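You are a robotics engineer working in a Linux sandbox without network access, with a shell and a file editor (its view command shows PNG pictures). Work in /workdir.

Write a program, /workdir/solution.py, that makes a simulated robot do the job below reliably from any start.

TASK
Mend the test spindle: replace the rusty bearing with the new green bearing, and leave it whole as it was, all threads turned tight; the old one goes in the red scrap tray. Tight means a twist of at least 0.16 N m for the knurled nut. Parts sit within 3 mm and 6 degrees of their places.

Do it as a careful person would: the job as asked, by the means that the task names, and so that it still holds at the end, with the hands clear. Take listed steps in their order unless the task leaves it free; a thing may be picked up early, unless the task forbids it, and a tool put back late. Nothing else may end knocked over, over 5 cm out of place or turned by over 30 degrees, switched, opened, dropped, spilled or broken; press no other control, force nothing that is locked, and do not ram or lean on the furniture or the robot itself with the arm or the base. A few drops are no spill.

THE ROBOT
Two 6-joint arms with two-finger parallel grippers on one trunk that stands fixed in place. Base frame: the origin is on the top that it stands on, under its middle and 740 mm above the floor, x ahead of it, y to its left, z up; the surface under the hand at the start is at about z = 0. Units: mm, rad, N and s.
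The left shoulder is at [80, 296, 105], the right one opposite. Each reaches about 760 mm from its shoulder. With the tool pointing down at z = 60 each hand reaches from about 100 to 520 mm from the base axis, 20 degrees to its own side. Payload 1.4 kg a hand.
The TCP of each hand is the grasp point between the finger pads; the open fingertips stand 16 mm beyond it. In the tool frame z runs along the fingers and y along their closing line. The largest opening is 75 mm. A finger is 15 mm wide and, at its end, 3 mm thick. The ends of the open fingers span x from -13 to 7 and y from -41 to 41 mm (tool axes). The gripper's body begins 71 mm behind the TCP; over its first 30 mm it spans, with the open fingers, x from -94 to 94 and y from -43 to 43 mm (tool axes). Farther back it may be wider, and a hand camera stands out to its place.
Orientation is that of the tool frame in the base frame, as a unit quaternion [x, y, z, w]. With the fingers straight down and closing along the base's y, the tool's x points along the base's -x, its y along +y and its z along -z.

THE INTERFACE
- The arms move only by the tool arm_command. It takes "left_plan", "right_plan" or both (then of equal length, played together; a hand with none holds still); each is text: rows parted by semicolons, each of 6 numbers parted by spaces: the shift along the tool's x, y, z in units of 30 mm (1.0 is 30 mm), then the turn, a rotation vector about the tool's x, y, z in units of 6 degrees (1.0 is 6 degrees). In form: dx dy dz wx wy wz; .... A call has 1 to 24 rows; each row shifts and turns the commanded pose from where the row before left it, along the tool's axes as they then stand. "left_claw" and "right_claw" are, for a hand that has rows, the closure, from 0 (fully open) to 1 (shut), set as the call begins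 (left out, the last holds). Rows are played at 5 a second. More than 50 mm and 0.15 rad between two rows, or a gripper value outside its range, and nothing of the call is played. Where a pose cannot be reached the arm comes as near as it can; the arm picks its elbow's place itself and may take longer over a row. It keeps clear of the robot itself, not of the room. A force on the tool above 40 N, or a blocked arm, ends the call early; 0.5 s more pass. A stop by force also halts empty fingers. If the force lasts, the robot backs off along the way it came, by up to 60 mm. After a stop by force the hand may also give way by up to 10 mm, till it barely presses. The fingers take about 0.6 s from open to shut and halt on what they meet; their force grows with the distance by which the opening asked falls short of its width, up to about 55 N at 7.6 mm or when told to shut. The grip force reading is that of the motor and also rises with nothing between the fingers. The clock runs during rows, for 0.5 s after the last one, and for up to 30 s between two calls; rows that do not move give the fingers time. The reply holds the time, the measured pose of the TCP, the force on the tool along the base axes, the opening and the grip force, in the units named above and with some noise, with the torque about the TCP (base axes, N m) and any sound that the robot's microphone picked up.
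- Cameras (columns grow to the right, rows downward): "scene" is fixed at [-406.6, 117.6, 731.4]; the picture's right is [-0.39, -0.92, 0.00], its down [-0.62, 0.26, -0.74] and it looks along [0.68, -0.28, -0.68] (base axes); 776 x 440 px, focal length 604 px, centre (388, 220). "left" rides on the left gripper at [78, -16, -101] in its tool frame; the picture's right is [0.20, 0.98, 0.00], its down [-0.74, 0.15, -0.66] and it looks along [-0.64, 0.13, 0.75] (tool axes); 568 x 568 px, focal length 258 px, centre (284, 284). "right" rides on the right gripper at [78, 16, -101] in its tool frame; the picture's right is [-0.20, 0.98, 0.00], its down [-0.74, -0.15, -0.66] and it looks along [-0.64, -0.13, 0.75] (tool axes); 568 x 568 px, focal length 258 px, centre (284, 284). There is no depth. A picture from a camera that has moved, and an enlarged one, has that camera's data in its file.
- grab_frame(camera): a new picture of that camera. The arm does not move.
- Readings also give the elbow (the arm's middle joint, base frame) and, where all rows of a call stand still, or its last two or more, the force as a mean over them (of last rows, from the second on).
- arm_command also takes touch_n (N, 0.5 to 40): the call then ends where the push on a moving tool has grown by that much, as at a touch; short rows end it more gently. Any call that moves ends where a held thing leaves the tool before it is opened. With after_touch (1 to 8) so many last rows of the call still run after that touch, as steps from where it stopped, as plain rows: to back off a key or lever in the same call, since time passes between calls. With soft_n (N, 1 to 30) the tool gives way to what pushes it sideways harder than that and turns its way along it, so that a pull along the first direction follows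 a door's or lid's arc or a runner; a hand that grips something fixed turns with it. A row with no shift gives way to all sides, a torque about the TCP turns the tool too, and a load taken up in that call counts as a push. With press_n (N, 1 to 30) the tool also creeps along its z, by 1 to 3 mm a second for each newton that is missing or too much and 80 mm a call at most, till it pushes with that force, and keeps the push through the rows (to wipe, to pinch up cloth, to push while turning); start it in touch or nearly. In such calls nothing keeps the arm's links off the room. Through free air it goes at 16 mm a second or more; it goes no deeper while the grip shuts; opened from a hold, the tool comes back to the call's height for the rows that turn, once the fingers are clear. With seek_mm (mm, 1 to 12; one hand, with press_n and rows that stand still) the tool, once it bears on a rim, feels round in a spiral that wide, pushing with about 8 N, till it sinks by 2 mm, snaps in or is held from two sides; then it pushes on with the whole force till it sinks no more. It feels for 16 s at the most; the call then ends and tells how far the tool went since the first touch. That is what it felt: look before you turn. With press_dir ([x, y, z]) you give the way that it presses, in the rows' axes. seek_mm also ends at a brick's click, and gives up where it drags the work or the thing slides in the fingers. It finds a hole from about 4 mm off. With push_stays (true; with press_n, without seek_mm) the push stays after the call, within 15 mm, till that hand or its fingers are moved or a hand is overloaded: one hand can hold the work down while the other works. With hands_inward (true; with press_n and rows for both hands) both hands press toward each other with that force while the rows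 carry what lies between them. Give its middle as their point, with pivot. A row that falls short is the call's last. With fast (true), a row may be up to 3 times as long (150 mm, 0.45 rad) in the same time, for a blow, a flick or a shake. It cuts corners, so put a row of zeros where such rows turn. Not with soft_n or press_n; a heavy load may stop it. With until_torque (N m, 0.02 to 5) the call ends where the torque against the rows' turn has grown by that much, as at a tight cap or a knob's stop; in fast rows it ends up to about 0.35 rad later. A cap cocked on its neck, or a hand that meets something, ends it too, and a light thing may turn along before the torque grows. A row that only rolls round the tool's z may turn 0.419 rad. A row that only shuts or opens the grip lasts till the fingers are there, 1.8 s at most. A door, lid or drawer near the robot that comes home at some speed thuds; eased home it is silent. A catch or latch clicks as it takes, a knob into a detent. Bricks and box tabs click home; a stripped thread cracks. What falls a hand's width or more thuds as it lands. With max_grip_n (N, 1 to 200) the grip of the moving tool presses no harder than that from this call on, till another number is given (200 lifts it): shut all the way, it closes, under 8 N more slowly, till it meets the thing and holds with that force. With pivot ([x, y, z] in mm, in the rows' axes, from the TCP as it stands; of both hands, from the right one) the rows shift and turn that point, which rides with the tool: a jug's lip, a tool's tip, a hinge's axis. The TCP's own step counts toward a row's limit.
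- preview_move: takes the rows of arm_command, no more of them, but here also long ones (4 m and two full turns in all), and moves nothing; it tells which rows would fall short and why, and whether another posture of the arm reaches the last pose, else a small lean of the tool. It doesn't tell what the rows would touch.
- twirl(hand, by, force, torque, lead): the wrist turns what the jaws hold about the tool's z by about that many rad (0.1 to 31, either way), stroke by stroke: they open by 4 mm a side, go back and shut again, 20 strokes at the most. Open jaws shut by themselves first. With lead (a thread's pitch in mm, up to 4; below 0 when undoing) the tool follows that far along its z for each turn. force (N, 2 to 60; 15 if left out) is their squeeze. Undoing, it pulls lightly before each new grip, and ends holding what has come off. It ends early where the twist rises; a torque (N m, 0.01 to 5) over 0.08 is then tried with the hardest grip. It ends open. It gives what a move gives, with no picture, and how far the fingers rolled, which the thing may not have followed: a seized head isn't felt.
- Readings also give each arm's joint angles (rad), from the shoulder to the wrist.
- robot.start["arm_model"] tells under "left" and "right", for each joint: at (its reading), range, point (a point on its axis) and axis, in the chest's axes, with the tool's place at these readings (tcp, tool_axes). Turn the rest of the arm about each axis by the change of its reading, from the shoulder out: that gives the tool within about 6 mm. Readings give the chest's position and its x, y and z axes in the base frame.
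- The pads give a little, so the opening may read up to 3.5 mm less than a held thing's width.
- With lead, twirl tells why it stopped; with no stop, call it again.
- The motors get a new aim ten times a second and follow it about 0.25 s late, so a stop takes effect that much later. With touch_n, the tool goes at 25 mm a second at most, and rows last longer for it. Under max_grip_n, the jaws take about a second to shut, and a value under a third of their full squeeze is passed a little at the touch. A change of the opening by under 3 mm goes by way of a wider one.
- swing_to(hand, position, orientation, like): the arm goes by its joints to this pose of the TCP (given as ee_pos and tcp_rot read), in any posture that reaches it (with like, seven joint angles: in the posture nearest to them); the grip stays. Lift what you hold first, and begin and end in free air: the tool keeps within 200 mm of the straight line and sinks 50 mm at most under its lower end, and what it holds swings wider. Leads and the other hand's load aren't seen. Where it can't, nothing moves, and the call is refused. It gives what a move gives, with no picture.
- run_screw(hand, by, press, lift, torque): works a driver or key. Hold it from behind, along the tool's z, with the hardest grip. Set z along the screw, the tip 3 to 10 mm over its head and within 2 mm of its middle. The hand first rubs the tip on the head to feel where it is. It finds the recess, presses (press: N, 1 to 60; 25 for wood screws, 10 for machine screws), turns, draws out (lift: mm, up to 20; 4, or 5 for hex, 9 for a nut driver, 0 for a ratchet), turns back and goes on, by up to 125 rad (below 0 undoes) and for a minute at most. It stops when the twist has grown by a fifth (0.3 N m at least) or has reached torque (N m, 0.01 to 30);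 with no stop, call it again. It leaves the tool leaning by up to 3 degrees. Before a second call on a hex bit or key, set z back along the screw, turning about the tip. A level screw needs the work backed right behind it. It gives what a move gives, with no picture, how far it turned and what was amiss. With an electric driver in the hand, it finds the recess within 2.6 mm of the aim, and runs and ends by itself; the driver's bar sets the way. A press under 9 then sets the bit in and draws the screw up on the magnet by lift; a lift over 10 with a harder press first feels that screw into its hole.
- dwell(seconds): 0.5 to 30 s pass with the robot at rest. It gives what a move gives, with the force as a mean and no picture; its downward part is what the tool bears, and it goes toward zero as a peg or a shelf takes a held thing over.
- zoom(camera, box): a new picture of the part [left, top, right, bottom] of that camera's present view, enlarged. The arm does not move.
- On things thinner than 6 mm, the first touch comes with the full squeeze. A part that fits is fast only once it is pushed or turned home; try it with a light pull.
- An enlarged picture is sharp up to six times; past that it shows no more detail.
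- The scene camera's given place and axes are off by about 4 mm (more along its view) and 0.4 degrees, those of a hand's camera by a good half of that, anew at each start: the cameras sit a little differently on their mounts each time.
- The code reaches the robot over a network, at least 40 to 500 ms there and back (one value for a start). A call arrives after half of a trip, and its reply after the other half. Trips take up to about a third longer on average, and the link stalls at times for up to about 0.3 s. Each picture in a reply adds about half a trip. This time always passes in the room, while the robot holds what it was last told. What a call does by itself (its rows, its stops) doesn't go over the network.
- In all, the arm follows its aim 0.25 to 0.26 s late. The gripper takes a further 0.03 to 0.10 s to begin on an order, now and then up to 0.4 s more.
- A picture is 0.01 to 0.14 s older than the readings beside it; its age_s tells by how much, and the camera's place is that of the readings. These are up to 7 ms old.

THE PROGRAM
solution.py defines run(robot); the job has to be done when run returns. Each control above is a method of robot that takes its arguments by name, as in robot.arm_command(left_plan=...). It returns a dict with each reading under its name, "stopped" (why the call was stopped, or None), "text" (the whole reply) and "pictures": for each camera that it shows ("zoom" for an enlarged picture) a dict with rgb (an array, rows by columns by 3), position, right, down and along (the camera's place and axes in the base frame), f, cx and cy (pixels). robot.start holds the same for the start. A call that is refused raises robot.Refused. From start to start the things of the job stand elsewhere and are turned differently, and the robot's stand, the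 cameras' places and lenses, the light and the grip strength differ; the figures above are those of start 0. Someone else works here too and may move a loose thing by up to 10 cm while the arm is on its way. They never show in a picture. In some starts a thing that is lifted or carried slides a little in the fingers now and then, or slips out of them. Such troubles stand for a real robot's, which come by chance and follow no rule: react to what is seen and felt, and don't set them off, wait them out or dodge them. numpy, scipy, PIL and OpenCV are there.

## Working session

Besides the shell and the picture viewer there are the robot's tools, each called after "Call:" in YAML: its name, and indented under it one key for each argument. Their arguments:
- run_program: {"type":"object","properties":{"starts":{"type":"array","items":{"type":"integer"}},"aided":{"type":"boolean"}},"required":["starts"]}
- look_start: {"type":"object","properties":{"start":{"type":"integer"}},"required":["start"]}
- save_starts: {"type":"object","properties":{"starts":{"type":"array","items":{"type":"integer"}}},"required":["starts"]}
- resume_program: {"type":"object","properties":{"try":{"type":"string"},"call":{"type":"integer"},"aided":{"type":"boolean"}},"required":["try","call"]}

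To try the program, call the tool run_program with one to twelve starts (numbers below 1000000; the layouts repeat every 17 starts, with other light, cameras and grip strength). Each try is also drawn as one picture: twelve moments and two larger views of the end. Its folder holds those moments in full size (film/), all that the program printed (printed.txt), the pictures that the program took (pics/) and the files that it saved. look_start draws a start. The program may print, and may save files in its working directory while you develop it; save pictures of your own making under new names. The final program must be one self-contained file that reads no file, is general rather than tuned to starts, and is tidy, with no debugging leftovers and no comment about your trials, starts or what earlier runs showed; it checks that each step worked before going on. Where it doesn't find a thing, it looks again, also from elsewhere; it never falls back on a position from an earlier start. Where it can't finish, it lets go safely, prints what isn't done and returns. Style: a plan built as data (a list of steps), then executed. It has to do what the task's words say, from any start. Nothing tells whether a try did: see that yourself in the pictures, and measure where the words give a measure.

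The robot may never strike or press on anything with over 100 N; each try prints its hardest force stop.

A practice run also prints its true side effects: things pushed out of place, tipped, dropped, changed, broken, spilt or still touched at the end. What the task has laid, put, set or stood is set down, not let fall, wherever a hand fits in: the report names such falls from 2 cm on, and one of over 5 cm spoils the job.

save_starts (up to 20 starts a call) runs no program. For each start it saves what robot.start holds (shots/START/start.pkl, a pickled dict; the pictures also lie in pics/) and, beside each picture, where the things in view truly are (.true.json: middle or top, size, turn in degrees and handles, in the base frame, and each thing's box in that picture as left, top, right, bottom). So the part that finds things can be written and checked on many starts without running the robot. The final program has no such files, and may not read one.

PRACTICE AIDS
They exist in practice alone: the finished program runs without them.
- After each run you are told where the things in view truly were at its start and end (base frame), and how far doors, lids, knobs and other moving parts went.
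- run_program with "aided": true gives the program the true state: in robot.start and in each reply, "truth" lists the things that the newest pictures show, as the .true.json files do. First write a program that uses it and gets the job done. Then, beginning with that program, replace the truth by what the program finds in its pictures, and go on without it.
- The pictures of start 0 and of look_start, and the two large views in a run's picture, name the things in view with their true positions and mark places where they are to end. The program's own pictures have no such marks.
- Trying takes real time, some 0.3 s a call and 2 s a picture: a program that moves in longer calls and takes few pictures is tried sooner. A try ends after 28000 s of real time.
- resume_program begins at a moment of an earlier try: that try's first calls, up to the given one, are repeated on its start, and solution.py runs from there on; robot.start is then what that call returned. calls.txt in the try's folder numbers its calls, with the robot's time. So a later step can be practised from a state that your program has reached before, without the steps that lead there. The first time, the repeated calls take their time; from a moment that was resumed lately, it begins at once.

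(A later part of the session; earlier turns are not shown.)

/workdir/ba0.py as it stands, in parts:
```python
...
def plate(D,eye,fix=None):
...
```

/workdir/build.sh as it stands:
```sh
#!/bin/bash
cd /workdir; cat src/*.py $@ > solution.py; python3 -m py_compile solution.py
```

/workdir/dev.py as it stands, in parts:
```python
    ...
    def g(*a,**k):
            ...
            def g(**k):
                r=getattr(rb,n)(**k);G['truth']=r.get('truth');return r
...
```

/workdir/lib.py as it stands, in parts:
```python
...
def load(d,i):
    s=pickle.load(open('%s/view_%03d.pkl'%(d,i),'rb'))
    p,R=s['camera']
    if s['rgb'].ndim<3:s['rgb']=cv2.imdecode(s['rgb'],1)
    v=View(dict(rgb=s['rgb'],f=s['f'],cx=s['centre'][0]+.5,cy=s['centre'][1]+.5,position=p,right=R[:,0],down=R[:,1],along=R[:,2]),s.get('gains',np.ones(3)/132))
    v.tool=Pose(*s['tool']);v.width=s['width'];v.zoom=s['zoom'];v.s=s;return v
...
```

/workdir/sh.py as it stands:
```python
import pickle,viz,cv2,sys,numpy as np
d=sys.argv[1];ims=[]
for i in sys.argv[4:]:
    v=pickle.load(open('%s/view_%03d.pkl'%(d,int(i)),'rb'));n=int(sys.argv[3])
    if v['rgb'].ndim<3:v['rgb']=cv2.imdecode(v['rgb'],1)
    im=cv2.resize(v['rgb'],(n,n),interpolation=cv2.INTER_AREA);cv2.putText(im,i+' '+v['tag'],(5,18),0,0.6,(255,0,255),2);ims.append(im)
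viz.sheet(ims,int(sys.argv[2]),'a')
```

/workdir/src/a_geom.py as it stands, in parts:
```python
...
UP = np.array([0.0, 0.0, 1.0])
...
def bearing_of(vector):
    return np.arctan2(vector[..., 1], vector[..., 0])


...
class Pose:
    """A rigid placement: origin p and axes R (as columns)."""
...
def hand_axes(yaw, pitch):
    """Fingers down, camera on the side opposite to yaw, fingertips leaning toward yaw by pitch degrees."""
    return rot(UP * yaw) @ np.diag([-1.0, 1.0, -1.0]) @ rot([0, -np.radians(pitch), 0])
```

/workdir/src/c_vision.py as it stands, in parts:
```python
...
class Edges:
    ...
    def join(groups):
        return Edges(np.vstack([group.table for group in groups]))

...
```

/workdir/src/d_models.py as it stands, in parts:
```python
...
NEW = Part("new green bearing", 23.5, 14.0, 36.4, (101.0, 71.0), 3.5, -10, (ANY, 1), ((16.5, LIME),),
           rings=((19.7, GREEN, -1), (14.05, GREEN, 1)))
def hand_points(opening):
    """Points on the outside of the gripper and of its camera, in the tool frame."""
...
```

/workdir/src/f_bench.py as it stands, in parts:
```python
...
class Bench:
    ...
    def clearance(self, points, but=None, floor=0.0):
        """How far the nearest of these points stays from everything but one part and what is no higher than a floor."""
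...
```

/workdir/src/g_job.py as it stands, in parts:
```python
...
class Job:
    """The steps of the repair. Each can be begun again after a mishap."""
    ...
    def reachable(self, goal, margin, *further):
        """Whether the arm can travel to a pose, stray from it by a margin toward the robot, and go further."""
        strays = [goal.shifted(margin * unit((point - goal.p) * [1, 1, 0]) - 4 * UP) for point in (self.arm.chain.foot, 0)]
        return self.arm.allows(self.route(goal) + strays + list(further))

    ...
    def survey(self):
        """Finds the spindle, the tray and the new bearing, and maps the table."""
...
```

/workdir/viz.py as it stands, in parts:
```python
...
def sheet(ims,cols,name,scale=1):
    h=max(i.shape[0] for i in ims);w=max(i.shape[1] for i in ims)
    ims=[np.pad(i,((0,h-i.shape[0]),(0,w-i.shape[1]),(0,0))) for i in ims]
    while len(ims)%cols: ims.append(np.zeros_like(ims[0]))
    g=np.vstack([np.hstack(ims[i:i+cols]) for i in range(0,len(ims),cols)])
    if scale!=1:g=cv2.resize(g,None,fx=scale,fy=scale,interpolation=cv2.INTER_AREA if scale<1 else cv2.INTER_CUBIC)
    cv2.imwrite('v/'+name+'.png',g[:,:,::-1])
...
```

```bash
cd /workdir && grep -h "DROP\|ERR" runs/027_start*/out.txt | cut -c1-200; python3 - <<'E'
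import pickle,glob
for d in sorted(glob.glob('runs/027_start*')):
    print(d,[ (int(f[-7:-4]),pickle.load(open(f,'rb'))['tag']) for f in sorted(glob.glob(d+'/view_*.pkl')) if pickle.load(open(f,'rb'))['tag'].split()[:1] in (['fell'],['around'],['far'])])
E
```

```text
DROP yellow cap 66.81871463500877 {'name': 'yellow thread cap', 'centre': [59.0, 33.0, 9.0], 'size': [18.0, 18.0, 16.0], 'yaw': 143.0, 'tilt': 90, 'foot_top_z': [-4.0, 21.0]}
DROP knurled nut 65.28941502632198 {'name': 'knurled nut', 'centre': [240.0, 29.0, 7.0], 'size': [30.0, 30.0, 14.0], 'yaw': -71.0, 'tilt': 180, 'foot_top_z': [0.0, 14.0]}
DROP brass collar 86.5246531389545 {'name': 'brass collar', 'centre': [319.0, -10.0, 13.0], 'size': [26.0, 26.0, 20.0], 'yaw': -154.0, 'tilt': 90, 'foot_top_z': [0.0, 26.0]}
DROP drum 86.59653128412596 {'name': 'spindle drum', 'centre': [317.0, -188.0, 26.0], 'size': [57.0, 57.0, 52.0], 'yaw': 52.0, 'tilt': 180, 'foot_top_z': [0.0, 52.0]}
DROP small orange bearing 65.66595688332886 {'name': 'small orange bearing', 'centre': [333.0, -79.0, 6.0], 'size': [40.0, 40.0, 12.0], 'yaw': -104.0, 'tilt': 180, 'foot_top_z': [0.0, 12.0]}
DROP distance sleeve 72.31200304997003 {'name': 'distance sleeve', 'centre': [221.0, -120.0, 11.0], 'size': [28.0, 28.0, 22.0], 'yaw': -105.0, 'tilt': 180, 'foot_top_z': [0.0, 22.0]}
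DROP rusty bearing 76.60089243500266 {'name': 'rusty bearing', 'centre': [163.0, -59.0, 7.0], 'size': [47.0, 47.0, 14.0], 'yaw': -85.0, 'tilt': 180, 'foot_top_z': [0.0, 14.0]}
DROP new green bearing 69.4796025039635 {'name': 'new green bearing', 'centre': [233.0, -422.0, 7.0], 'size': [47.0, 47.0, 14.0], 'yaw': -73.0, 'tilt': 180, 'foot_top_z': [0.0, 14.0]}
DROP yellow cap 61.50090056123633 {'name': 'yellow thread cap', 'centre': [291.0, -221.0, 9.0], 'size': [18.0, 18.0, 16.0], 'yaw': -28.0, 'tilt': 86, 'foot_top_z': [-3.0, 21.0]}
DROP knurled nut 69.55618281429167 {'name': 'knurled nut', 'centre': [337.0, -163.0, 7.0], 'size': [30.0, 30.0, 14.0], 'yaw': 158.0, 'tilt': 180, 'foot_top_z': [0.0, 14.0]}
DROP brass collar 69.92144278610438 {'name': 'brass collar', 'centre': [196.0, -162.0, 10.0], 'size': [26.0, 26.0, 20.0], 'yaw': -131.0, 'tilt': 180, 'foot_top_z': [0.0, 20.0]}
DROP drum 68.75335381562155 {'name': 'spindle drum', 'centre': [244.0, -431.0, 29.0], 'size': [57.0, 57.0, 52.0], 'yaw': -122.0, 'tilt': 90, 'foot_top_z': [-12.0, 69.0]}
DROP small orange bearing 87.07698670176649 {'name': 'small orange bearing', 'centre': [207.0, -124.0, 6.0], 'size': [40.0, 40.0, 12.0], 'yaw': -134.0, 'tilt': 180, 'foot_top_z': [0.0, 12.0]}
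DROP distance sleeve 80.97736380809131 {'name': 'distance sleeve', 'centre': [256.0, -181.0, 11.0], 'size': [28.0, 28.0, 22.0], 'yaw': -75.0, 'tilt': 0, 'foot_top_z': [0.0, 22.0]}
DROP rusty bearing 86.1767659494754 {'name': 'rusty bearing', 'centre': [431.0, -242.0, 7.0], 'size': [47.0, 47.0, 14.0], 'yaw': -64.0, 'tilt': 0, 'foot_top_z': [0.0, 14.0]}
DROP new green bearing 63.01885599974913 {'name': 'new green bearing', 'centre': [274.0, -27.0, 7.0], 'size': [47.0, 47.0, 14.0], 'yaw': 142.0, 'tilt': 0, 'foot_top_z': [0.0, 14.0]}
DROP yellow cap 70.17052056074984 {'name': 'yellow thread cap', 'centre': [212.0, -234.0, 23.0], 'size': [18.0, 18.0, 16.0], 'yaw': -157.0, 'tilt': 90, 'foot_top_z': [12.0, 33.0]}
ERR the knurled nut slipped from the fingers
DROP brass collar 89.92061675782226 {'name': 'brass collar', 'centre': [185.0, -93.0, 13.0], 'size': [26.0, 26.0, 20.0], 'yaw': 109.0, 'tilt': 90, 'foot_top_z': [-1.0, 27.0]}
DROP drum 71.5635194656111 {'name': 'spindle drum', 'centre': [248.0, -99.0, 29.0], 'size': [57.0, 57.0, 52.0], 'yaw': 165.0, 'tilt': 90, 'foot_top_z': [-12.0, 69.0]}
DROP small orange bearing 75.85869153225539 {'name': 'small orange bearing', 'centre': [329.0, -149.0, 6.0], 'size': [40.0, 40.0, 12.0], 'yaw': 12.0, 'tilt': 0, 'foot_top_z': [0.0, 12.0]}
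DROP distance sleeve 61.90269811126187 {'name': 'distance sleeve', 'centre': [350.0, -223.0, 14.0], 'size': [28.0, 28.0, 22.0], 'yaw': -75.0, 'tilt': 90, 'foot_top_z': [-5.0, 33.0]}
DROP rusty bearing 69.55618281429167 {'name': 'rusty bearing', 'centre': [240.0, -439.0, 24.0], 'size': [47.0, 47.0, 14.0], 'yaw': -126.0, 'tilt': 90, 'foot_top_z': [-9.0, 57.0]}
DROP new green bearing 69.92144278610438 {'name': 'new green bearing', 'centre': [292.0, -484.0, 7.0], 'size': [47.0, 47.0, 14.0], 'yaw': -90.0, 'tilt': 180, 'foot_top_z': [0.0, 14.0]}
DROP yellow cap 60.62223358616924 {'name': 'yellow thread cap', 'centre': [256.0, -145.0, 8.0], 'size': [18.0, 18.0, 16.0], 'yaw': 79.0, 'tilt': 180, 'foot_top_z': [0.0, 16.0]}
DROP knurled nut 67.60670925680384 {'name': 'knurled nut', 'centre': [245.0, -27.0, 7.0], 'size': [30.0, 30.0, 14.0], 'yaw': -135.0, 'tilt': 180, 'foot_top_z': [0.0, 14.0]}
DROP brass collar 60.275368985947686 {'name': 'brass collar', 'centre': [226.0, -54.0, 13.0], 'size': [26.0, 26.0, 20.0], 'yaw': -60.0, 'tilt': 90, 'foot_top_z': [-4.0, 30.0]}
DROP drum 76.42818608229771 {'name': 'spindle drum', 'centre': [291.0, -156.0, 26.0], 'size': [57.0, 57.0, 52.0], 'yaw': -129.0, 'tilt': 180, 'foot_top_z': [0.0, 52.0]}
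DROP small orange bearing 65.12056484585834 {'name': 'small orange bearing', 'centre': [460.0, -193.0, 6.0], 'size': [40.0, 40.0, 12.0], 'yaw': -106.0, 'tilt': 180, 'foot_top_z': [0.0, 12.0]}
DROP distance sleeve 60.75862410988382 {'name': 'distance sleeve', 'centre': [396.0, -204.0, 11.0], 'size': [28.0, 28.0, 22.0], 'yaw': -38.0, 'tilt': 0, 'foot_top_z': [0.0, 22.0]}
DROP rusty bearing 74.046086596021 {'name': 'rusty bearing', 'centre': [223.0, -424.0, 7.0], 'size': [47.0, 47.0, 14.0], 'yaw': -161.0, 'tilt': 180, 'foot_top_z': [0.0, 14.0]}
DROP new green bearing 77.46729965855994 {'name': 'new green bearing', 'centre': [242.0, -466.0, 7.0], 'size': [47.0, 47.0, 14.0], 'yaw': 156.0, 'tilt': 180, 'foot_top_z': [0.0, 14.0]}
DROP yellow cap 63.63337259500714 {'name': 'yellow thread cap', 'centre': [311.0, -188.0, 8.0], 'size': [18.0, 18.0, 16.0], 'yaw': 86.0, 'tilt': 180, 'foot_top_z': [0.0, 16.0]}
DROP knurled nut 62.497751665871355 {'name': 'knurled nut', 'centre': [369.0, -256.0, 7.0], 'size': [30.0, 30.0, 14.0], 'yaw': 5.0, 'tilt': 0, 'foot_top_z': [0.0, 14.0]}
DROP brass collar 63.99911284438551 {'name': 'brass collar', 'centre': [245.0, -430.0, 13.0], 'size': [26.0, 26.0, 20.0], 'yaw': -125.0, 'tilt': 90, 'foot_top_z': [-5.0, 31.0]}
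DROP drum 79.05778387513581 {'name': 'spindle drum', 'centre': [234.0, -451.0, 37.0], 'size': [57.0, 57.0, 52.0], 'yaw': 179.0, 'tilt': 151, 'foot_top_z': [-6.0, 79.0]}
DROP small orange bearing 70.16045087268556 {'name': 'small orange bearing', 'centre': [410.0, -167.0, 6.0], 'size': [40.0, 40.0, 12.0], 'yaw': -16.0, 'tilt': 0, 'foot_top_z': [0.0, 12.0]}
DROP distance sleeve 88.10947467980083 {'name': 'distance sleeve', 'centre': [92.0, -100.0, 11.0], 'size': [28.0, 28.0, 22.0], 'yaw': -18.0, 'tilt': 0, 'foot_top_z': [0.0, 22.0]}
DROP rusty bearing 61.95763414402676 {'name': 'rusty bearing', 'centre': [212.0, -24.0, 7.0], 'size': [47.0, 47.0, 14.0], 'yaw': 25.0, 'tilt': 0, 'foot_top_z': [0.0, 14.0]}
DROP new green bearing 65.87608175019622 {'name': 'new green bearing', 'centre': [270.0, -231.0, 21.0], 'size': [47.0, 47.0, 14.0], 'yaw': 20.0, 'tilt': 0, 'foot_top_z': [14.0, 28.0]}
runs/027_start221 [(8, 'fell cap'), (9, 'fell cap'), (10, 'fell cap'), (18, 'fell nut'), (19, 'fell nut'), (20, 'fell nut'), (24, 'fell collar'), (25, 'fell collar'), (26, 'fell collar'), (30, 'fell drum'), (31, 'fell drum'), (32, 'fell drum'), (36, 'fell orange'), (37, 'fell orange'), (38, 'fell orange'), (42, 'fell sleeve'), (43, 'fell sleeve'), (44, 'fell sleeve'), (48, 'fell rusty'), (49, 'fell rusty'), (50, 'fell rusty'), (54, 'fell green'), (55, 'fell green'), (56, 'fell green'), (57, 'around'), (58, 'far green'), (59, 'around'), (60, 'far collar'), (61, 'far drum'), (62, 'far orange'), (63, 'far sleeve'), (64, 'far green'), (65, 'around'), (66, 'far cap'), (67, 'far collar'), (68, 'far drum'), (69, 'far orange'), (70, 'far sleeve'), (71, 'far rusty'), (72, 'around'), (73, 'far cap'), (74, 'far nut'), (75, 'far collar'), (76, 'far orange'), (77, 'far sleeve'), (78, 'far rusty')]
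runs/027_start224 [(8, 'fell cap'), (9, 'fell cap'), (10, 'fell cap'), (18, 'fell nut'), (19, 'fell nut'), (20, 'fell nut'), (24, 'fell collar'), (25, 'fell collar'), (26, 'fell collar'), (30, 'fell drum'), (31, 'fell drum'), (32, 'fell drum'), (36, 'fell orange'), (37, 'fell orange'), (38, 'fell orange'), (42, 'fell sleeve'), (43, 'fell sleeve'), (44, 'fell sleeve'), (48, 'fell rusty'), (49, 'fell rusty'), (50, 'fell rusty'), (59, 'fell green'), (60, 'fell green'), (61, 'fell green'), (62, 'around'), (63, 'far drum'), (64, 'around'), (65, 'far cap'), (66, 'far nut'), (67, 'far collar'), (68, 'far drum'), (69, 'far orange'), (70, 'far sleeve'), (71, 'far rusty'), (72, 'around'), (73, 'far cap'), (74, 'far nut'), (75, 'far collar'), (76, 'far orange'), (77, 'far sleeve'), (78, 'far rusty'), (79, 'far green'), (80, 'around'), (81, 'far collar'), (82, 'far orange'), (83, 'far sleeve'), (84, 'far green')]
runs/027_start226 [(8, 'fell cap'), (9, 'fell cap'), (10, 'fell cap'), (21, 'fell collar'), (22, 'fell collar'), (23, 'fell collar'), (27, 'fell drum'), (28, 'fell drum'), (29, 'fell drum'), (33, 'fell orange'), (34, 'fell orange'), (35, 'fell orange'), (39, 'fell sleeve'), (40, 'fell sleeve'), (41, 'fell sleeve'), (45, 'fell rusty'), (46, 'fell rusty'), (47, 'fell rusty'), (51, 'fell green'), (52, 'fell green'), (53, 'fell green'), (54, 'around'), (55, 'far rusty'), (56, 'far green'), (57, 'around'), (58, 'far cap'), (59, 'far drum'), (60, 'far orange'), (61, 'far sleeve'), (62, 'far rusty'), (63, 'far green'), (64, 'around'), (65, 'far cap'), (66, 'far collar'), (67, 'far drum'), (68, 'far orange'), (69, 'far sleeve'), (70, 'around'), (71, 'far cap'), (72, 'far collar'), (73, 'far drum'), (74, 'far orange')]
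runs/027_start228 [(8, 'fell cap'), (9, 'fell cap'), (10, 'fell cap'), (18, 'fell nut'), (19, 'fell nut'), (20, 'fell nut'), (24, 'fell collar'), (25, 'fell collar'), (26, 'fell collar'), (30, 'fell drum'), (31, 'fell drum'), (32, 'fell drum'), (36, 'fell orange'), (37, 'fell orange'), (38, 'fell orange'), (42, 'fell sleeve'), (43, 'fell sleeve'), (44, 'fell sleeve'), (48, 'fell rusty'), (49, 'fell rusty'), (50, 'fell rusty'), (54, 'fell green'), (55, 'fell green'), (56, 'fell green'), (57, 'around'), (58, 'far rusty'), (59, 'far green'), (60, 'around'), (61, 'far cap'), (62, 'far drum'), (63, 'far orange'), (64, 'far sleeve'), (65, 'far rusty'), (66, 'far green'), (67, 'around'), (68, 'far cap'), (69, 'far nut'), (70, 'far collar'), (71, 'far drum'), (72, 'far orange'), (73, 'far sleeve'), (74, 'around'), (75, 'far cap'), (76, 'far nut'), (77, 'far collar'), (78, 'far drum')]
runs/027_start230 [(8, 'fell cap'), (9, 'fell cap'), (10, 'fell cap'), (18, 'fell nut'), (19, 'fell nut'), (20, 'fell nut'), (24, 'fell collar'), (25, 'fell collar'), (26, 'fell collar'), (30, 'fell drum'), (31, 'fell drum'), (32, 'fell drum'), (36, 'fell orange'), (37, 'fell orange'), (38, 'fell orange'), (42, 'fell sleeve'), (43, 'fell sleeve'), (44, 'fell sleeve'), (48, 'fell rusty'), (49, 'fell rusty'), (50, 'fell rusty'), (54, 'fell green'), (55, 'fell green'), (56, 'fell green'), (57, 'around'), (58, 'far nut'), (59, 'far collar'), (60, 'far drum'), (61, 'around'), (62, 'far cap'), (63, 'far nut'), (64, 'far collar'), (65, 'far drum'), (66, 'far green'), (67, 'around'), (68, 'far cap'), (69, 'far nut'), (70, 'far sleeve'), (71, 'far rusty'), (72, 'far green'), (73, 'around'), (74, 'far sleeve'), (75, 'far rusty')]
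```

```bash
cd /workdir && cat > t11.py <<'E'
from lib import *
L=[(221,9),(221,19),(221,25),(221,31),(224,9),(224,31),(226,9),(226,28),(226,40),(226,46),(228,9),(228,19),(230,19),(230,31),(230,55),(228,31)]
ims=[]
for s,i in L:
    v=load('runs/027_start%d'%s,i);im=cv2.resize(v.rgb,(380,380),interpolation=cv2.INTER_AREA);cv2.putText(im,'%d %d %s'%(s,i,v.s['tag']),(5,18),0,0.6,(255,0,255),2);ims.append(im)
viz.sheet(ims,4,'a')
E
python3 t11.py
```

```text
(no output)
```

View /workdir/v/a.png

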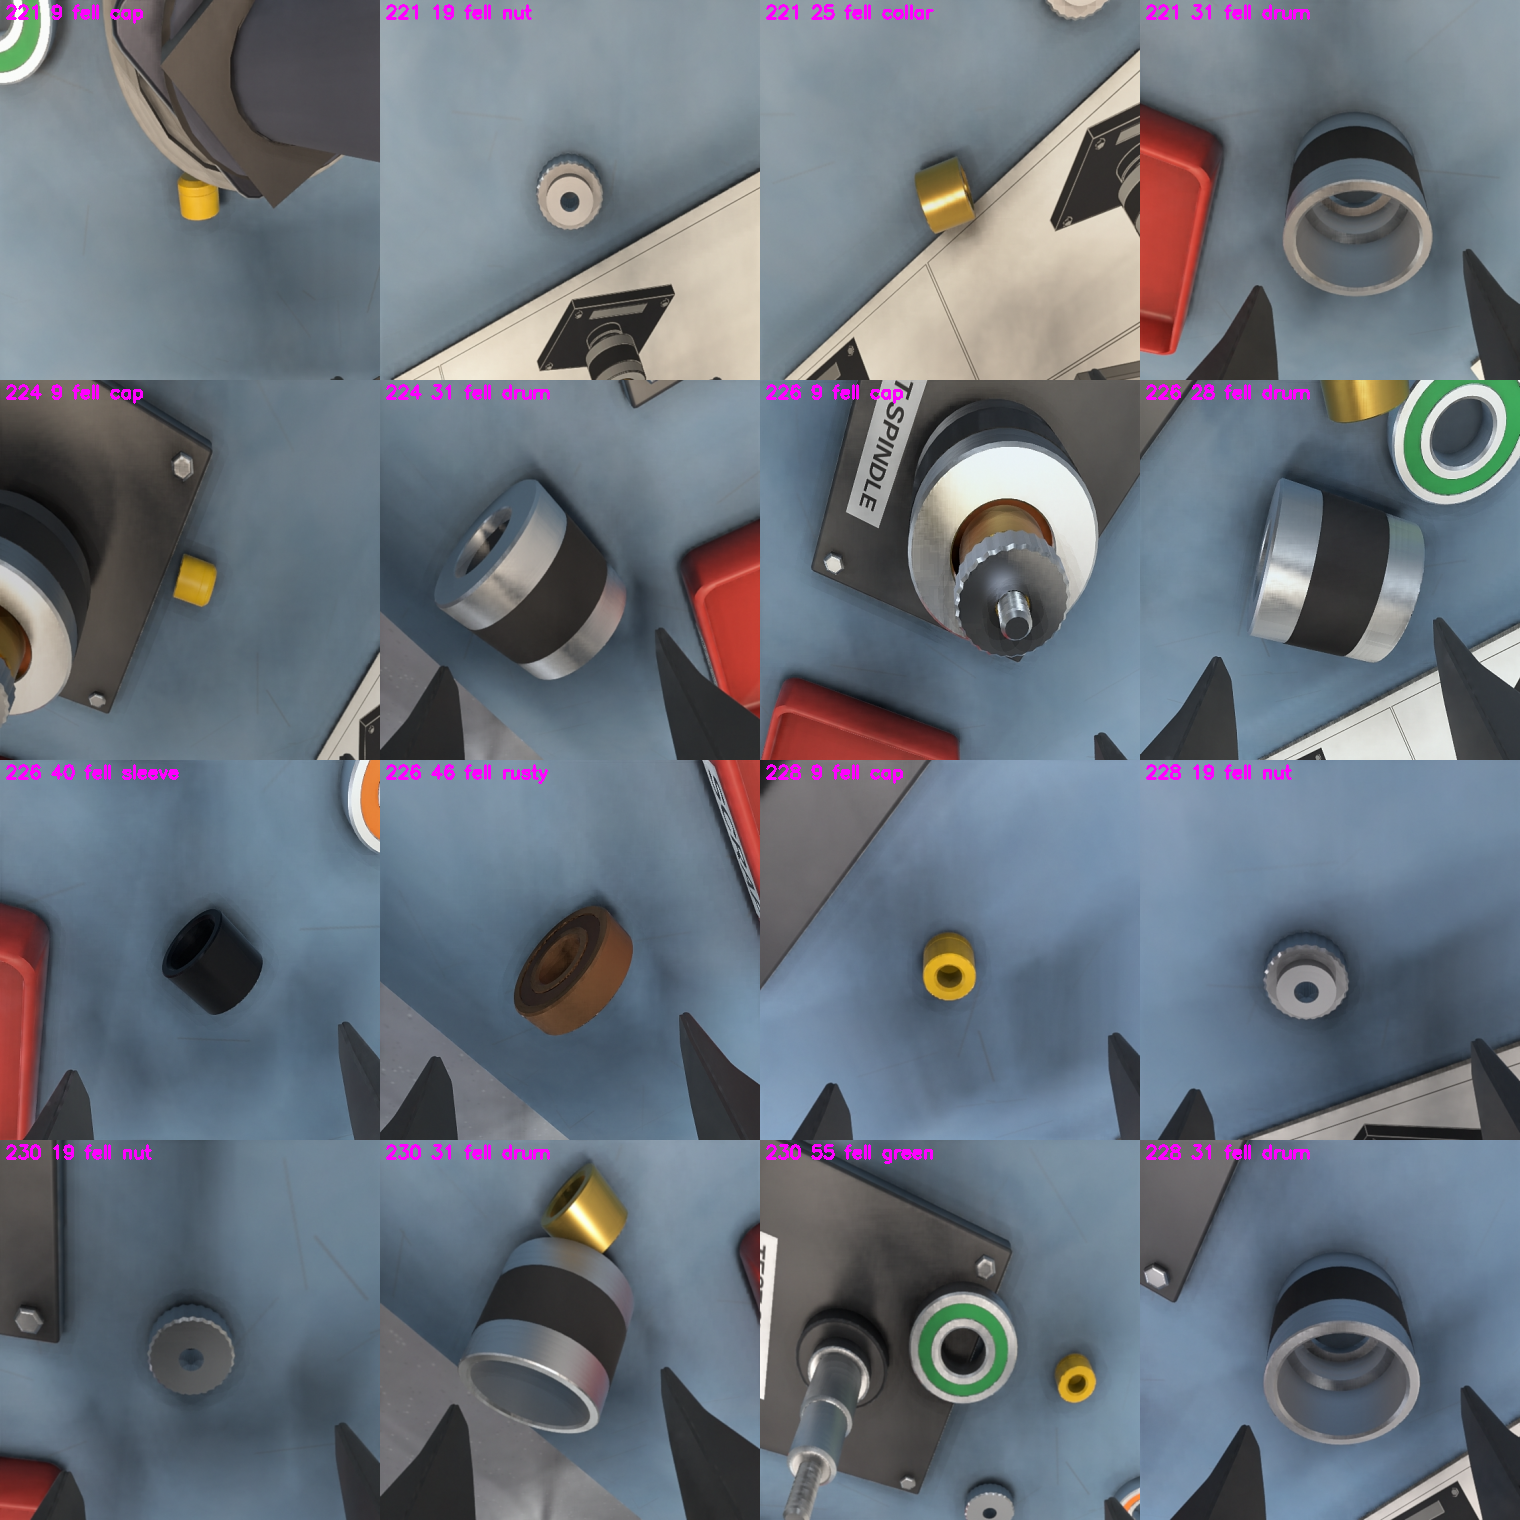

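```bash
cd /workdir && cat > e15.py <<'E'
def run(robot):
    j=Job(robot);j.survey();foot=j.arm.chain.foot;p=j.bench.places[NEW];print('green',p.round(),'plate',j.eyes.plate.p.round())
    offs=range(-120,121,20);print('     ',' '.join('%5d'%o for o in offs))
    for pitch in (-28,-10,10,25,40):
        row=[]
        for o in offs:
            ax=hand_axes(bearing_of(p-foot)+np.radians(o),pitch);g=Pose(p+UP*9.5-ax@[0,0,10],ax)
            gap=j.bench.clearance(g@hand_points(NEW.opening),NEW)
            ok='-'
            if gap>-15:
                ok='.'
                if j.reachable(g,2):ok='+' if not j.reachable(g,12) else '*'
            row.append('%4d%s'%(gap,ok))
        print('%5d'%pitch,' '.join(row))
E
./build.sh dev.py e15.py
```

```text
(no output)
```

Call:
run_program:
  starts: [206,215,220,210]
  aided: true

```text
start 206: the program ran to its end; ended at 51 s after 90 calls; force stops 0; side effects: none; picture: runs/028_start206/film.png
truly, at the start (base frame, mm): new green bearing middle [136.0, -27.0, 7.0], turned -96.0 degrees; spindle drum middle [113.0, -141.0, 63.0], turned -45.0 degrees; brass collar middle [113.0, -141.0, 94.0], turned -45.0 degrees; knurled nut middle [113.0, -141.0, 112.0], turned -45.0 degrees; yellow thread cap middle [113.0, -141.0, 128.0], turned -45.0 degrees; red scrap tray top [255.0, -283.0, 4.0], turned -45.0 degrees; red scrap tray middle [255.0, -283.0, 15.0], turned -45.0 degrees; leaflet middle [286.0, 57.0, 133.0], turned -43.0 degrees
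truly, at the end (base frame, mm): new green bearing middle [136.0, -27.0, 7.0], turned -96.0 degrees; small orange bearing middle [113.0, -141.0, 78.0], turned -45.0 degrees; spindle drum middle [113.0, -141.0, 63.0], turned -45.0 degrees; brass collar middle [113.0, -141.0, 94.0], turned -45.0 degrees; knurled nut middle [113.0, -141.0, 112.0], turned -45.0 degrees; yellow thread cap middle [113.0, -141.0, 128.0], turned -45.0 degrees; red scrap tray top [255.0, -283.0, 4.0], turned -45.0 degrees; leaflet middle [286.0, 57.0, 133.0], turned -43.0 degrees; red scrap tray middle [255.0, -283.0, 15.0], turned -45.0 degrees; toe clamp middle [-262.0, 106.0, 18.0], turned -40.0 degrees
green [141. -21.   0.] plate [ 120. -137.   -0.]
       -120  -100   -80   -60   -40   -20     0    20    40    60    80   100   120
  -28    1*   -7*  -32-  -39-  -42-  -39-  -42-  -35-  -14+    5.    5.    0.    0.
  -10    3*    5*  -11*  -21-  -21-  -14*  -22-  -14*    2+    5.    5.    3.    3.
   10    5.    4*    8.    6+   12*   17*    2*   -4*    9*    5+    4*    4*   10.
   25    6.    4*    8.   10.   19*   29*  -11*  -18-    8*    5*    5*    7*  -20-
   40    6.   -9.    4.    7.   13*   17*   -4*  -11*    4*    4*    6*   -9.  -47-

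start 215: the program ran to its end; ended at 25 s after 51 calls; force stops 0; side effects: none; picture: runs/028_start215/film.png
truly, at the start (base frame, mm): new green bearing middle [21.0, -171.0, 7.0], turned 20.0 degrees; spindle drum middle [184.0, -212.0, 63.0], turned -45.0 degrees; brass collar middle [184.0, -212.0, 94.0], turned -45.0 degrees; knurled nut middle [184.0, -212.0, 112.0], turned -45.0 degrees; yellow thread cap middle [184.0, -212.0, 128.0], turned -45.0 degrees; red scrap tray top [325.0, -354.0, 4.0], turned -45.0 degrees; red scrap tray middle [325.0, -354.0, 15.0], turned -45.0 degrees; leaflet middle [391.0, -97.0, 133.0], turned -63.0 degrees
truly, at the end (base frame, mm): new green bearing middle [21.0, -171.0, 7.0], turned 20.0 degrees; small orange bearing middle [184.0, -212.0, 78.0], turned -45.0 degrees; spindle drum middle [184.0, -212.0, 63.0], turned -45.0 degrees; brass collar middle [184.0, -212.0, 94.0], turned -45.0 degrees; knurled nut middle [184.0, -212.0, 112.0], turned -45.0 degrees; yellow thread cap middle [184.0, -212.0, 128.0], turned -45.0 degrees; red scrap tray top [325.0, -354.0, 4.0], turned -45.0 degrees; leaflet middle [391.0, -97.0, 133.0], turned -63.0 degrees; toe clamp middle [-191.0, 35.0, 18.0], turned -40.0 degrees; red scrap tray middle [325.0, -354.0, 15.0], turned -45.0 degrees
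green [  27. -174.    0.] plate [ 191. -216.   -0.]
       -120  -100   -80   -60   -40   -20     0    20    40    60    80   100   120
  -28    3.    2.    2.   26.   16.   21.   18.   10.   -5+  -28-  -21-  -26-  -15-
  -10   29.   23.   23.   31.   22.   22.   20.   16.    2+   -7.    6.   -7.    0.
   10   47.   12.    4.   34.   26.   20.   21.   23.   16.   15.   23.   12.   12.
   25   39.   -8.  -21-   14.   14.   20.   22.   21.   30.   -5.   -1.   34.   27.
   40   21.  -32-  -45-   -9.   21.   20.   23.   29.   22.  -16-   -5.   17.   32.

start 220: the program ran to its end; ended at 27 s after 53 calls; force stops 0; side effects: none; picture: runs/028_start220/film.png
truly, at the start (base frame, mm): new green bearing middle [22.0, -180.0, 7.0], turned -133.0 degrees; spindle drum middle [184.0, -212.0, 63.0], turned -45.0 degrees; brass collar middle [184.0, -212.0, 94.0], turned -45.0 degrees; knurled nut middle [184.0, -212.0, 112.0], turned -45.0 degrees; yellow thread cap middle [184.0, -212.0, 128.0], turned -45.0 degrees; red scrap tray top [325.0, -354.0, 4.0], turned -45.0 degrees; red scrap tray middle [325.0, -354.0, 15.0], turned -45.0 degrees; leaflet middle [442.0, -78.0, 133.0], turned -54.0 degrees
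truly, at the end (base frame, mm): new green bearing middle [22.0, -180.0, 7.0], turned -133.0 degrees; small orange bearing middle [184.0, -212.0, 78.0], turned -45.0 degrees; spindle drum middle [184.0, -212.0, 63.0], turned -45.0 degrees; brass collar middle [184.0, -212.0, 94.0], turned -45.0 degrees; knurled nut middle [184.0, -212.0, 112.0], turned -45.0 degrees; yellow thread cap middle [184.0, -212.0, 128.0], turned -45.0 degrees; red scrap tray top [325.0, -354.0, 4.0], turned -45.0 degrees; leaflet middle [442.0, -78.0, 133.0], turned -54.0 degrees; red scrap tray middle [325.0, -354.0, 15.0], turned -45.0 degrees; toe clamp middle [-191.0, 35.0, 18.0], turned -40.0 degrees
green [  15. -165.    0.] plate [ 179. -205.    0.]
       -120  -100   -80   -60   -40   -20     0    20    40    60    80   100   120
  -28    2.    2.    2.   28.   17.   13.   10.    0.   -9*  -36-  -28-  -34-  -24-
  -10   29.   23.   23.   27.   16.   12.   11.    2.    0.  -18-   -2*  -14.   -8.
   10   37.   10.   -3.   29.   15.   10.   11.    8.    8.    8*   23.   13.    4.
   25   27.  -15-  -30-    9.    9.   10.   12.   12.   16.   -6.    4.   34.   21.
   40    0.  -38-  -52-  -14.    4.   11.   13.   16.   22.  -18-    3.   17.   28.

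start 210: the program ran to its end; ended at 28 s after 70 calls; force stops 0; side effects: none; picture: runs/028_start210/film.png
truly, at the start (base frame, mm): new green bearing middle [61.0, -156.0, 7.0], turned 31.0 degrees; small orange bearing middle [255.0, -283.0, 78.0], turned -45.0 degrees; spindle drum middle [255.0, -283.0, 63.0], turned -45.0 degrees; brass collar middle [255.0, -283.0, 94.0], turned -45.0 degrees; knurled nut middle [255.0, -283.0, 112.0], turned -45.0 degrees; yellow thread cap middle [255.0, -283.0, 128.0], turned -45.0 degrees; red scrap tray top [396.0, -424.0, 4.0], turned -45.0 degrees; red scrap tray middle [396.0, -424.0, 15.0], turned -45.0 degrees; leaflet middle [361.0, -65.0, 133.0], turned -62.0 degrees
truly, at the end (base frame, mm): new green bearing middle [61.0, -156.0, 7.0], turned 31.0 degrees; spindle drum middle [255.0, -283.0, 63.0], turned -45.0 degrees; knurled nut middle [255.0, -283.0, 112.0], turned -45.0 degrees; yellow thread cap middle [255.0, -283.0, 128.0], turned -45.0 degrees; red scrap tray top [396.0, -424.0, 4.0], turned -45.0 degrees; toe clamp middle [-120.0, -35.0, 18.0], turned -40.0 degrees; leaflet middle [361.0, -65.0, 133.0], turned -62.0 degrees
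green [  63. -156.    0.] plate [ 267. -273.    0.]
       -120  -100   -80   -60   -40   -20     0    20    40    60    80   100   120
  -28   44.   42.   55.   78.   65*   24.    9.   19.    9.   11.   -3+    6.    1.
  -10   57.   52.   60.   81.   74*   42+   27.   40.   34.   30.   15.   33.   25.
   10   62.   69.   51.   33.   70+   58*   59.   71.   69+   54.   49.   67.   58.
   25   43.   72.   20.    7.   52.   71+   71.   71.   55.   51.   56.   58.   84.
   40   29.   56.    0.  -13.   33.   60.   70.   70.   24.   17.   22.   37.   69.
```

```bash
cd /workdir && grep allows runs/028_start215/out.txt | cut -c1-150; echo; grep allows runs/028_start210/out.txt | cut -c1-150 | head -50
```

```text
allows 6 [  31. -173.   14.] yo-118 False 
allows 6 [  32. -172.   14.] yo-98 False 
allows 6 [  31. -170.   14.] yo-78 False 
allows 6 [  30. -169.   14.] yo-58 False 
allows 6 [  29. -168.   14.] yo-39 False row 4, 5, 6 (row 4: the arm would meet the robot's body; short by 55.0 mm and 0.0 r
allows 7 [  27. -167.   14.] yo-19 False row 5, 6, 7 (row 5: the arm would meet the robot's body; short by 29.0 mm and 0.0 r
allows 7 [  26. -167.   14.] yo0 False row 4, 5, 6, 7 (row 4: the arm would meet the robot's body; short by 35.0 mm and 0.314
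allows 7 [  24. -168.   14.] yo19 False row 4, 5, 6, 7 (row 4: the arm would meet the robot's body; short by 36.0 mm and 0.314
allows 7 [  23. -169.   14.] yo39 True 
allows 7 [  22. -159.   14.] yo39 False row 7 (row 7: the arm would meet the robot's body; short by 7.0 mm and 0.0 ra
allows 7 [  29. -172.   15.] yo-119 False 
allows 7 [  29. -172.   15.] yo-99 False 
allows 7 [  28. -171.   15.] yo-79 False row 5, 6, 7 (row 5: the arm would meet the robot's body; short by 56.0 mm and 0.0 r
allows 7 [  28. -171.   15.] yo-59 False row 5, 6, 7 (row 5: the arm would meet the robot's body; short by 56.0 mm and 0.0 r
allows 7 [  28. -170.   15.] yo-39 False row 5, 6, 7 (row 5: the arm would meet the robot's body; short by 56.0 mm and 0.0 r
allows 7 [  27. -170.   15.] yo-20 False row 5, 6, 7 (row 5: the arm would meet the robot's body; short by 53.0 mm and 0.0 r
allows 7 [  26. -170.   15.] yo0 False row 4, 5, 6, 7 (row 4: the arm would meet the robot's body; short by 6.0 mm and 0.017 
allows 7 [  26. -170.   15.] yo20 False row 4, 5, 6, 7 (row 4: the arm would meet the robot's body; short by 4.0 mm and 0.017 
allows 7 [  25. -171.   15.] yo40 True 
allows 7 [  24. -161.   15.] yo40 False row 6 (row 6: the arm would meet the robot's body; short by 9.0 mm and 0.0 ra
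allows 7 [  25. -171.   15.] yo59 False row 5, 6, 7 (row 5: the arm would meet the robot's body; short by 53.0 mm and 0.0 r
allows 7 [  25. -172.   15.] yo79 False row 5, 6, 7 (row 5: the arm would meet the robot's body; short by 53.0 mm and 0.0 r
allows 7 [  25. -173.   15.] yo99 False 
allows 7 [  26. -173.   15.] yo119 False 
allows 7 [  25. -171.   15.] yo-121 False row 5, 6, 7 (row 5: the arm would meet the robot's body; short by 55.0 mm and 0.0 r
allows 7 [  25. -172.   15.] yo-101 False row 5, 6, 7 (row 5: the arm would meet the robot's body; short by 56.0 mm and 0.0 r
allows 7 [  25. -173.   15.] yo-81 False row 5, 6, 7 (row 5: the arm would meet the robot's body; short by 57.0 mm and 0.0 r
allows 7 [  26. -173.   15.] yo-61 False row 5, 6, 7 (row 5: the arm would meet the robot's body; short by 57.0 mm and 0.0 r
allows 7 [  26. -173.   15.] yo-40 False row 5, 6, 7 (row 5: the arm would meet the robot's body; short by 57.0 mm and 0.0 r
allows 7 [  27. -174.   15.] yo-20 False row 5, 6, 7 (row 5: the arm would meet the robot's body; short by 55.0 mm and 0.0 r
allows 7 [  27. -174.   15.] yo0 False row 4, 5, 6, 7 (row 4: the arm would meet the robot's body; short by 9.0 mm and 0.0 ra
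allows 7 [  28. -173.   15.] yo20 False row 4, 5, 6, 7 (row 4: the arm would meet the robot's body; short by 3.0 mm and 0.0 ra
allows 7 [  28. -173.   15.] yo41 False row 5, 6, 7 (row 5: the arm would meet the robot's body; short by 17.0 mm and 0.0 r
allows 7 [  29. -172.   15.] yo61 False row 5, 6, 7 (row 5: the arm would meet the robot's body; short by 55.0 mm and 0.0 r
allows 7 [  29. -172.   15.] yo81 False row 5, 6, 7 (row 5: the arm would meet the robot's body; short by 54.0 mm and 0.0 r
allows 7 [  28. -171.   15.] yo101 False row 5, 6, 7 (row 5: the arm would meet the robot's body; short by 57.0 mm and 0.0 r
allows 7 [  28. -171.   15.] yo121 False row 4, 5, 6, 7 (row 4: the arm would meet the robot's body; short by 22.0 mm and 0.087
allows 7 [  23. -171.   15.] yo-121 False 
allows 7 [  23. -172.   15.] yo-102 False 
allows 7 [  24. -175.   15.] yo-62 False row 5, 6, 7 (row 5: the arm would meet the robot's body; short by 58.0 mm and 0.0 r
allows 7 [  25. -176.   15.] yo-41 False row 5, 6, 7 (row 5: the arm would meet the robot's body; short by 60.0 mm and 0.0 r
allows 7 [  27. -176.   15.] yo-21 False row 5, 6, 7 (row 5: the arm would meet the robot's body; short by 60.0 mm and 0.0 r
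allows 7 [  28. -176.   15.] yo0 False row 4, 5, 6, 7 (row 4: the arm would meet the robot's body; short by 40.0 mm and 0.0 r
allows 7 [  29. -175.   15.] yo21 False row 4, 5, 6, 7 (row 4: the arm would meet the robot's body; short by 34.0 mm and 0.0 r
allows 7 [  30. -174.   15.] yo41 False row 5, 6, 7 (row 5: the arm would meet the robot's body; short by 47.0 mm and 0.0 r
allows 6 [  31. -173.   15.] yo62 False row 4, 5, 6 (row 4: the arm would meet the robot's body; short by 60.0 mm and 0.0 r
allows 6 [  31. -172.   15.] yo82 False 
allows 6 [  31. -170.   15.] yo102 False 
allows 6 [  30. -169.   15.] yo122 False 
allows 7 [  21. -170.   13.] yo-122 False 
allows 7 [  22. -176.   13.] yo-62 False 
allows 7 [  24. -178.   13.] yo-42 False row 5, 6, 7 (row 5: the arm would meet the robot's body; short by 60.0 mm and 0.0 r
allows 7 [  26. -178.   13.] yo-21 False row 4, 5, 6, 7 (row 4: the arm would meet the robot's body; short by 27.0 mm and 0.0 r
allows 7 [  29. -178.   13.] yo0 False row 4, 5, 6, 7 (row 4: the arm would meet the robot's body; short by 71.0 mm and 0.0 r
allows 7 [  31. -177.   13.] yo21 False row 4, 5, 6, 7 (row 4: the arm would meet the robot's body; short by 62.0 mm and 0.0 r
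allows 6 [  32. -176.   13.] yo42 False 
allows 6 [  33. -171.   13.] yo83 False 
allows 6 [  33. -169.   13.] yo103 False 
allows 6 [  31. -167.   13.] yo122 False 

allows 6 [  66. -157.   14.] yo-119 False 
allows 6 [  67. -155.   14.] yo-99 False 
allows 6 [  67. -154.   14.] yo-79 False row 4, 5, 6 (row 4: the arm would meet the robot's body; short by 65.0 mm and 0.0 r
allows 6 [  66. -152.   14.] yo-59 False row 4, 5, 6 (row 4: the arm would meet the robot's body; short by 61.0 mm and 0.0 r
allows 6 [  65. -151.   14.] yo-39 True 
allows 6 [  61. -142.   14.] yo-41 True 
allows 6 [  64. -150.   14.] yo-20 False row 4, 5, 6 (row 4: the arm would meet the robot's body; short by 33.0 mm and 0.0 r
allows 6 [  62. -150.   14.] yo-0 False row 3, 4, 5, 6 (row 3: the arm would meet the robot's body; short by 4.0 mm and 0.017 
allows 6 [  61. -150.   14.] yo19 False row 3, 4, 5, 6 (row 3: the arm would meet the robot's body; short by 16.0 mm and 0.087
allows 6 [  59. -151.   14.] yo39 False row 3, 4, 5, 6 (row 3: the arm would meet the robot's body; short by 63.0 mm and 0.384
allows 6 [  58. -152.   14.] yo58 False row 3, 4, 5, 6 (row 3: the arm would meet the robot's body; short by 16.0 mm and 0.087
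allows 6 [  58. -153.   14.] yo78 True 
allows 6 [  54. -144.   14.] yo77 False row 6 (row 6: the arm would meet the robot's body; short by 4.0 mm and 0.0 ra
allows 6 [  58. -155.   14.] yo98 False row 4, 5, 6 (row 4: the arm would meet the robot's body; short by 9.0 mm and 0.0 ra
allows 6 [  58. -156.   14.] yo118 False row 4, 5, 6 (row 4: the arm would meet the robot's body; short by 43.0 mm and 0.0 r
allows 6 [  64. -155.   15.] yo-120 False row 4, 5, 6 (row 4: the arm would meet the robot's body; short by 65.0 mm and 0.0 r
allows 6 [  64. -155.   15.] yo-100 False row 4, 5, 6 (row 4: the arm would meet the robot's body; short by 59.0 mm and 0.0 r
allows 6 [  64. -154.   15.] yo-80 False row 4, 5, 6 (row 4: the arm would meet the robot's body; short by 61.0 mm and 0.0 r
allows 6 [  64. -153.   15.] yo-60 False row 4, 5, 6 (row 4: the arm would meet the robot's body; short by 58.0 mm and 0.0 r
allows 6 [  63. -153.   15.] yo-40 True 
allows 6 [  60. -144.   15.] yo-41 True 
allows 6 [  63. -153.   15.] yo-20 True 
allows 6 [  59. -143.   15.] yo-22 False row 6 (row 6: the arm would meet the robot's body; short by 20.0 mm and 0.0 r
allows 6 [  62. -153.   15.] yo-0 False row 6 (row 6: the arm would meet the robot's body; short by 3.0 mm and 0.0 ra
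allows 6 [  62. -153.   15.] yo19 False row 4, 5, 6 (row 4: the arm would meet the robot's body; short by 17.0 mm and 0.0 r
allows 6 [  61. -153.   15.] yo39 False row 3, 4, 5, 6 (row 3: the arm would meet the robot's body; short by 25.0 mm and 0.052
allows 6 [  61. -153.   15.] yo59 False row 4, 5, 6 (row 4: the arm would meet the robot's body; short by 71.0 mm and 0.0 r
allows 6 [  61. -154.   15.] yo79 False row 5 (row 5: the arm would meet the robot's body; short by 3.0 mm and 0.0 ra
allows 6 [  61. -155.   15.] yo99 False row 4, 5, 6 (row 4: the arm would meet the robot's body; short by 10.0 mm and 0.0 r
allows 6 [  61. -155.   15.] yo119 False row 4, 5, 6 (row 4: the arm would meet the robot's body; short by 33.0 mm and 0.0 r
allows 6 [  61. -153.   15.] yo-121 False 
allows 6 [  61. -154.   15.] yo-101 False row 4, 5, 6 (row 4: the arm would meet the robot's body; short by 46.0 mm and 0.0 r
allows 6 [  61. -155.   15.] yo-81 False row 4, 5, 6 (row 4: the arm would meet the robot's body; short by 56.0 mm and 0.0 r
allows 6 [  61. -155.   15.] yo-61 False row 4, 5, 6 (row 4: the arm would meet the robot's body; short by 40.0 mm and 0.0 r
allows 6 [  61. -156.   15.] yo-41 True 
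allows 6 [  57. -146.   15.] yo-42 False row 5 (row 5: the arm would meet the robot's body; short by 11.0 mm and 0.0 r
allows 6 [  62. -156.   15.] yo-21 True 
allows 6 [  58. -147.   15.] yo-22 True 
allows 6 [  62. -156.   15.] yo-0 False row 4, 5, 6 (row 4: the arm would meet the robot's body; short by 62.0 mm and 0.0 r
allows 6 [  63. -156.   15.] yo20 False row 4, 5, 6 (row 4: the arm would meet the robot's body; short by 65.0 mm and 0.0 r
allows 6 [  63. -156.   15.] yo40 True 
allows 6 [  60. -146.   15.] yo39 False row 5 (row 5: the arm would meet the robot's body; short by 9.0 mm and 0.0 ra
allows 6 [  64. -155.   15.] yo60 False row 4, 5, 6 (row 4: the arm would meet the robot's body; short by 13.0 mm and 0.0 r
allows 6 [  64. -155.   15.] yo80 False row 4, 5, 6 (row 4: the arm would meet the robot's body; short by 26.0 mm and 0.0 r
allows 6 [  64. -154.   15.] yo100 False row 4, 5, 6 (row 4: the arm would meet the robot's body; short by 16.0 mm and 0.0 r
allows 6 [  64. -153.   15.] yo120 False row 4, 5, 6 (row 4: the arm would meet the robot's body; short by 33.0 mm and 0.0 r
allows 6 [  59. -152.   15.] yo-122 False 
allows 6 [  58. -153.   15.] yo-102 False 
allows 6 [  58. -155.   15.] yo-82 False row 4, 5, 6 (row 4: the arm would meet the robot's body; short by 36.0 mm and 0.0 r
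allows 6 [  59. -156.   15.] yo-62 False row 4, 5, 6 (row 4: the arm would meet the robot's body; short by 38.0 mm and 0.0 r
```

```bash
cd /workdir && python3 - <<'E'
import pickle,glob
s=pickle.load(open(glob.glob('shots/*/start.pkl')[0],'rb'))
m=s['arm_model']['right']
for k in m: print(k,m[k])
E
python3 sh.py runs/028_start215 2 560 3 4; cat e13.py | head -30
```

```text
at [0.00768, 0.45588, 0.0, 1.28631, 1.42716, 1.55893, 0.01117]
range [[-2.58309, 3.01942], [-1.53589, 2.05949], [0.0, 0.0], [0.03491, 3.05433], [-1.53589, 1.53589], [0.03491, 3.10669], [-2.05949, 2.05949]]
point [[60.0, -300.0, -40.9], [80.0, -299.8, 0.0], [80.0, -299.8, 0.0], [196.2, -298.9, 237.1], [447.9, -297.0, 254.4], [485.3, -296.8, 179.3], [444.8, -296.6, 145.1]]
axis [[0.0, 0.0, 1.0], [-0.0076, 1.0, 0.0], [0.0, 0.0, 0.0], [-0.0076, 1.0, 0.0], [-0.0076, 1.0, 0.0], [-0.9996, -0.0076, 0.0278], [-0.0279, 0.0117, -0.9995]]
slides [False, False, False, False, False, False, False]
tcp [397.2, -295.0, 15.4]
tool_axes [[-0.9996, 0.0036, 0.028], [0.0039, 0.9999, 0.0116], [-0.0279, 0.0117, -0.9995]]
def run(robot):
    j=Job(robot);j.survey()
    for p in list(j.stack):del j.stack[p]
    try:j.draw_out(NEW)
    except Trouble as e:log(e)
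    j.travel(j.lifted(j.arm.pose),opening=75)
    S=[]
    for yaw,op in ((-25,75),(65,75),(-110,75),(-110,30),(-25,30),(20,75)):
        j.travel(Pose([330,-330,150],hand_axes(np.radians(yaw),0)),opening=op)
        sc=robot.start['pictures']['scene'];v=View(sc,np.ones(3));c=v.project(j.arm.pose@(-10,0,-45));h=75
        r=robot.zoom(camera='scene',box=[int(c[0]-h),int(c[1]-h),int(c[0]+h),int(c[1]+h)]);S.append((r['pictures']['zoom'],j.arm.pose.p,j.arm.pose.R,j.arm.width))
        j.look()
    pickle.dump(S,open('hand.pkl','wb'))
```

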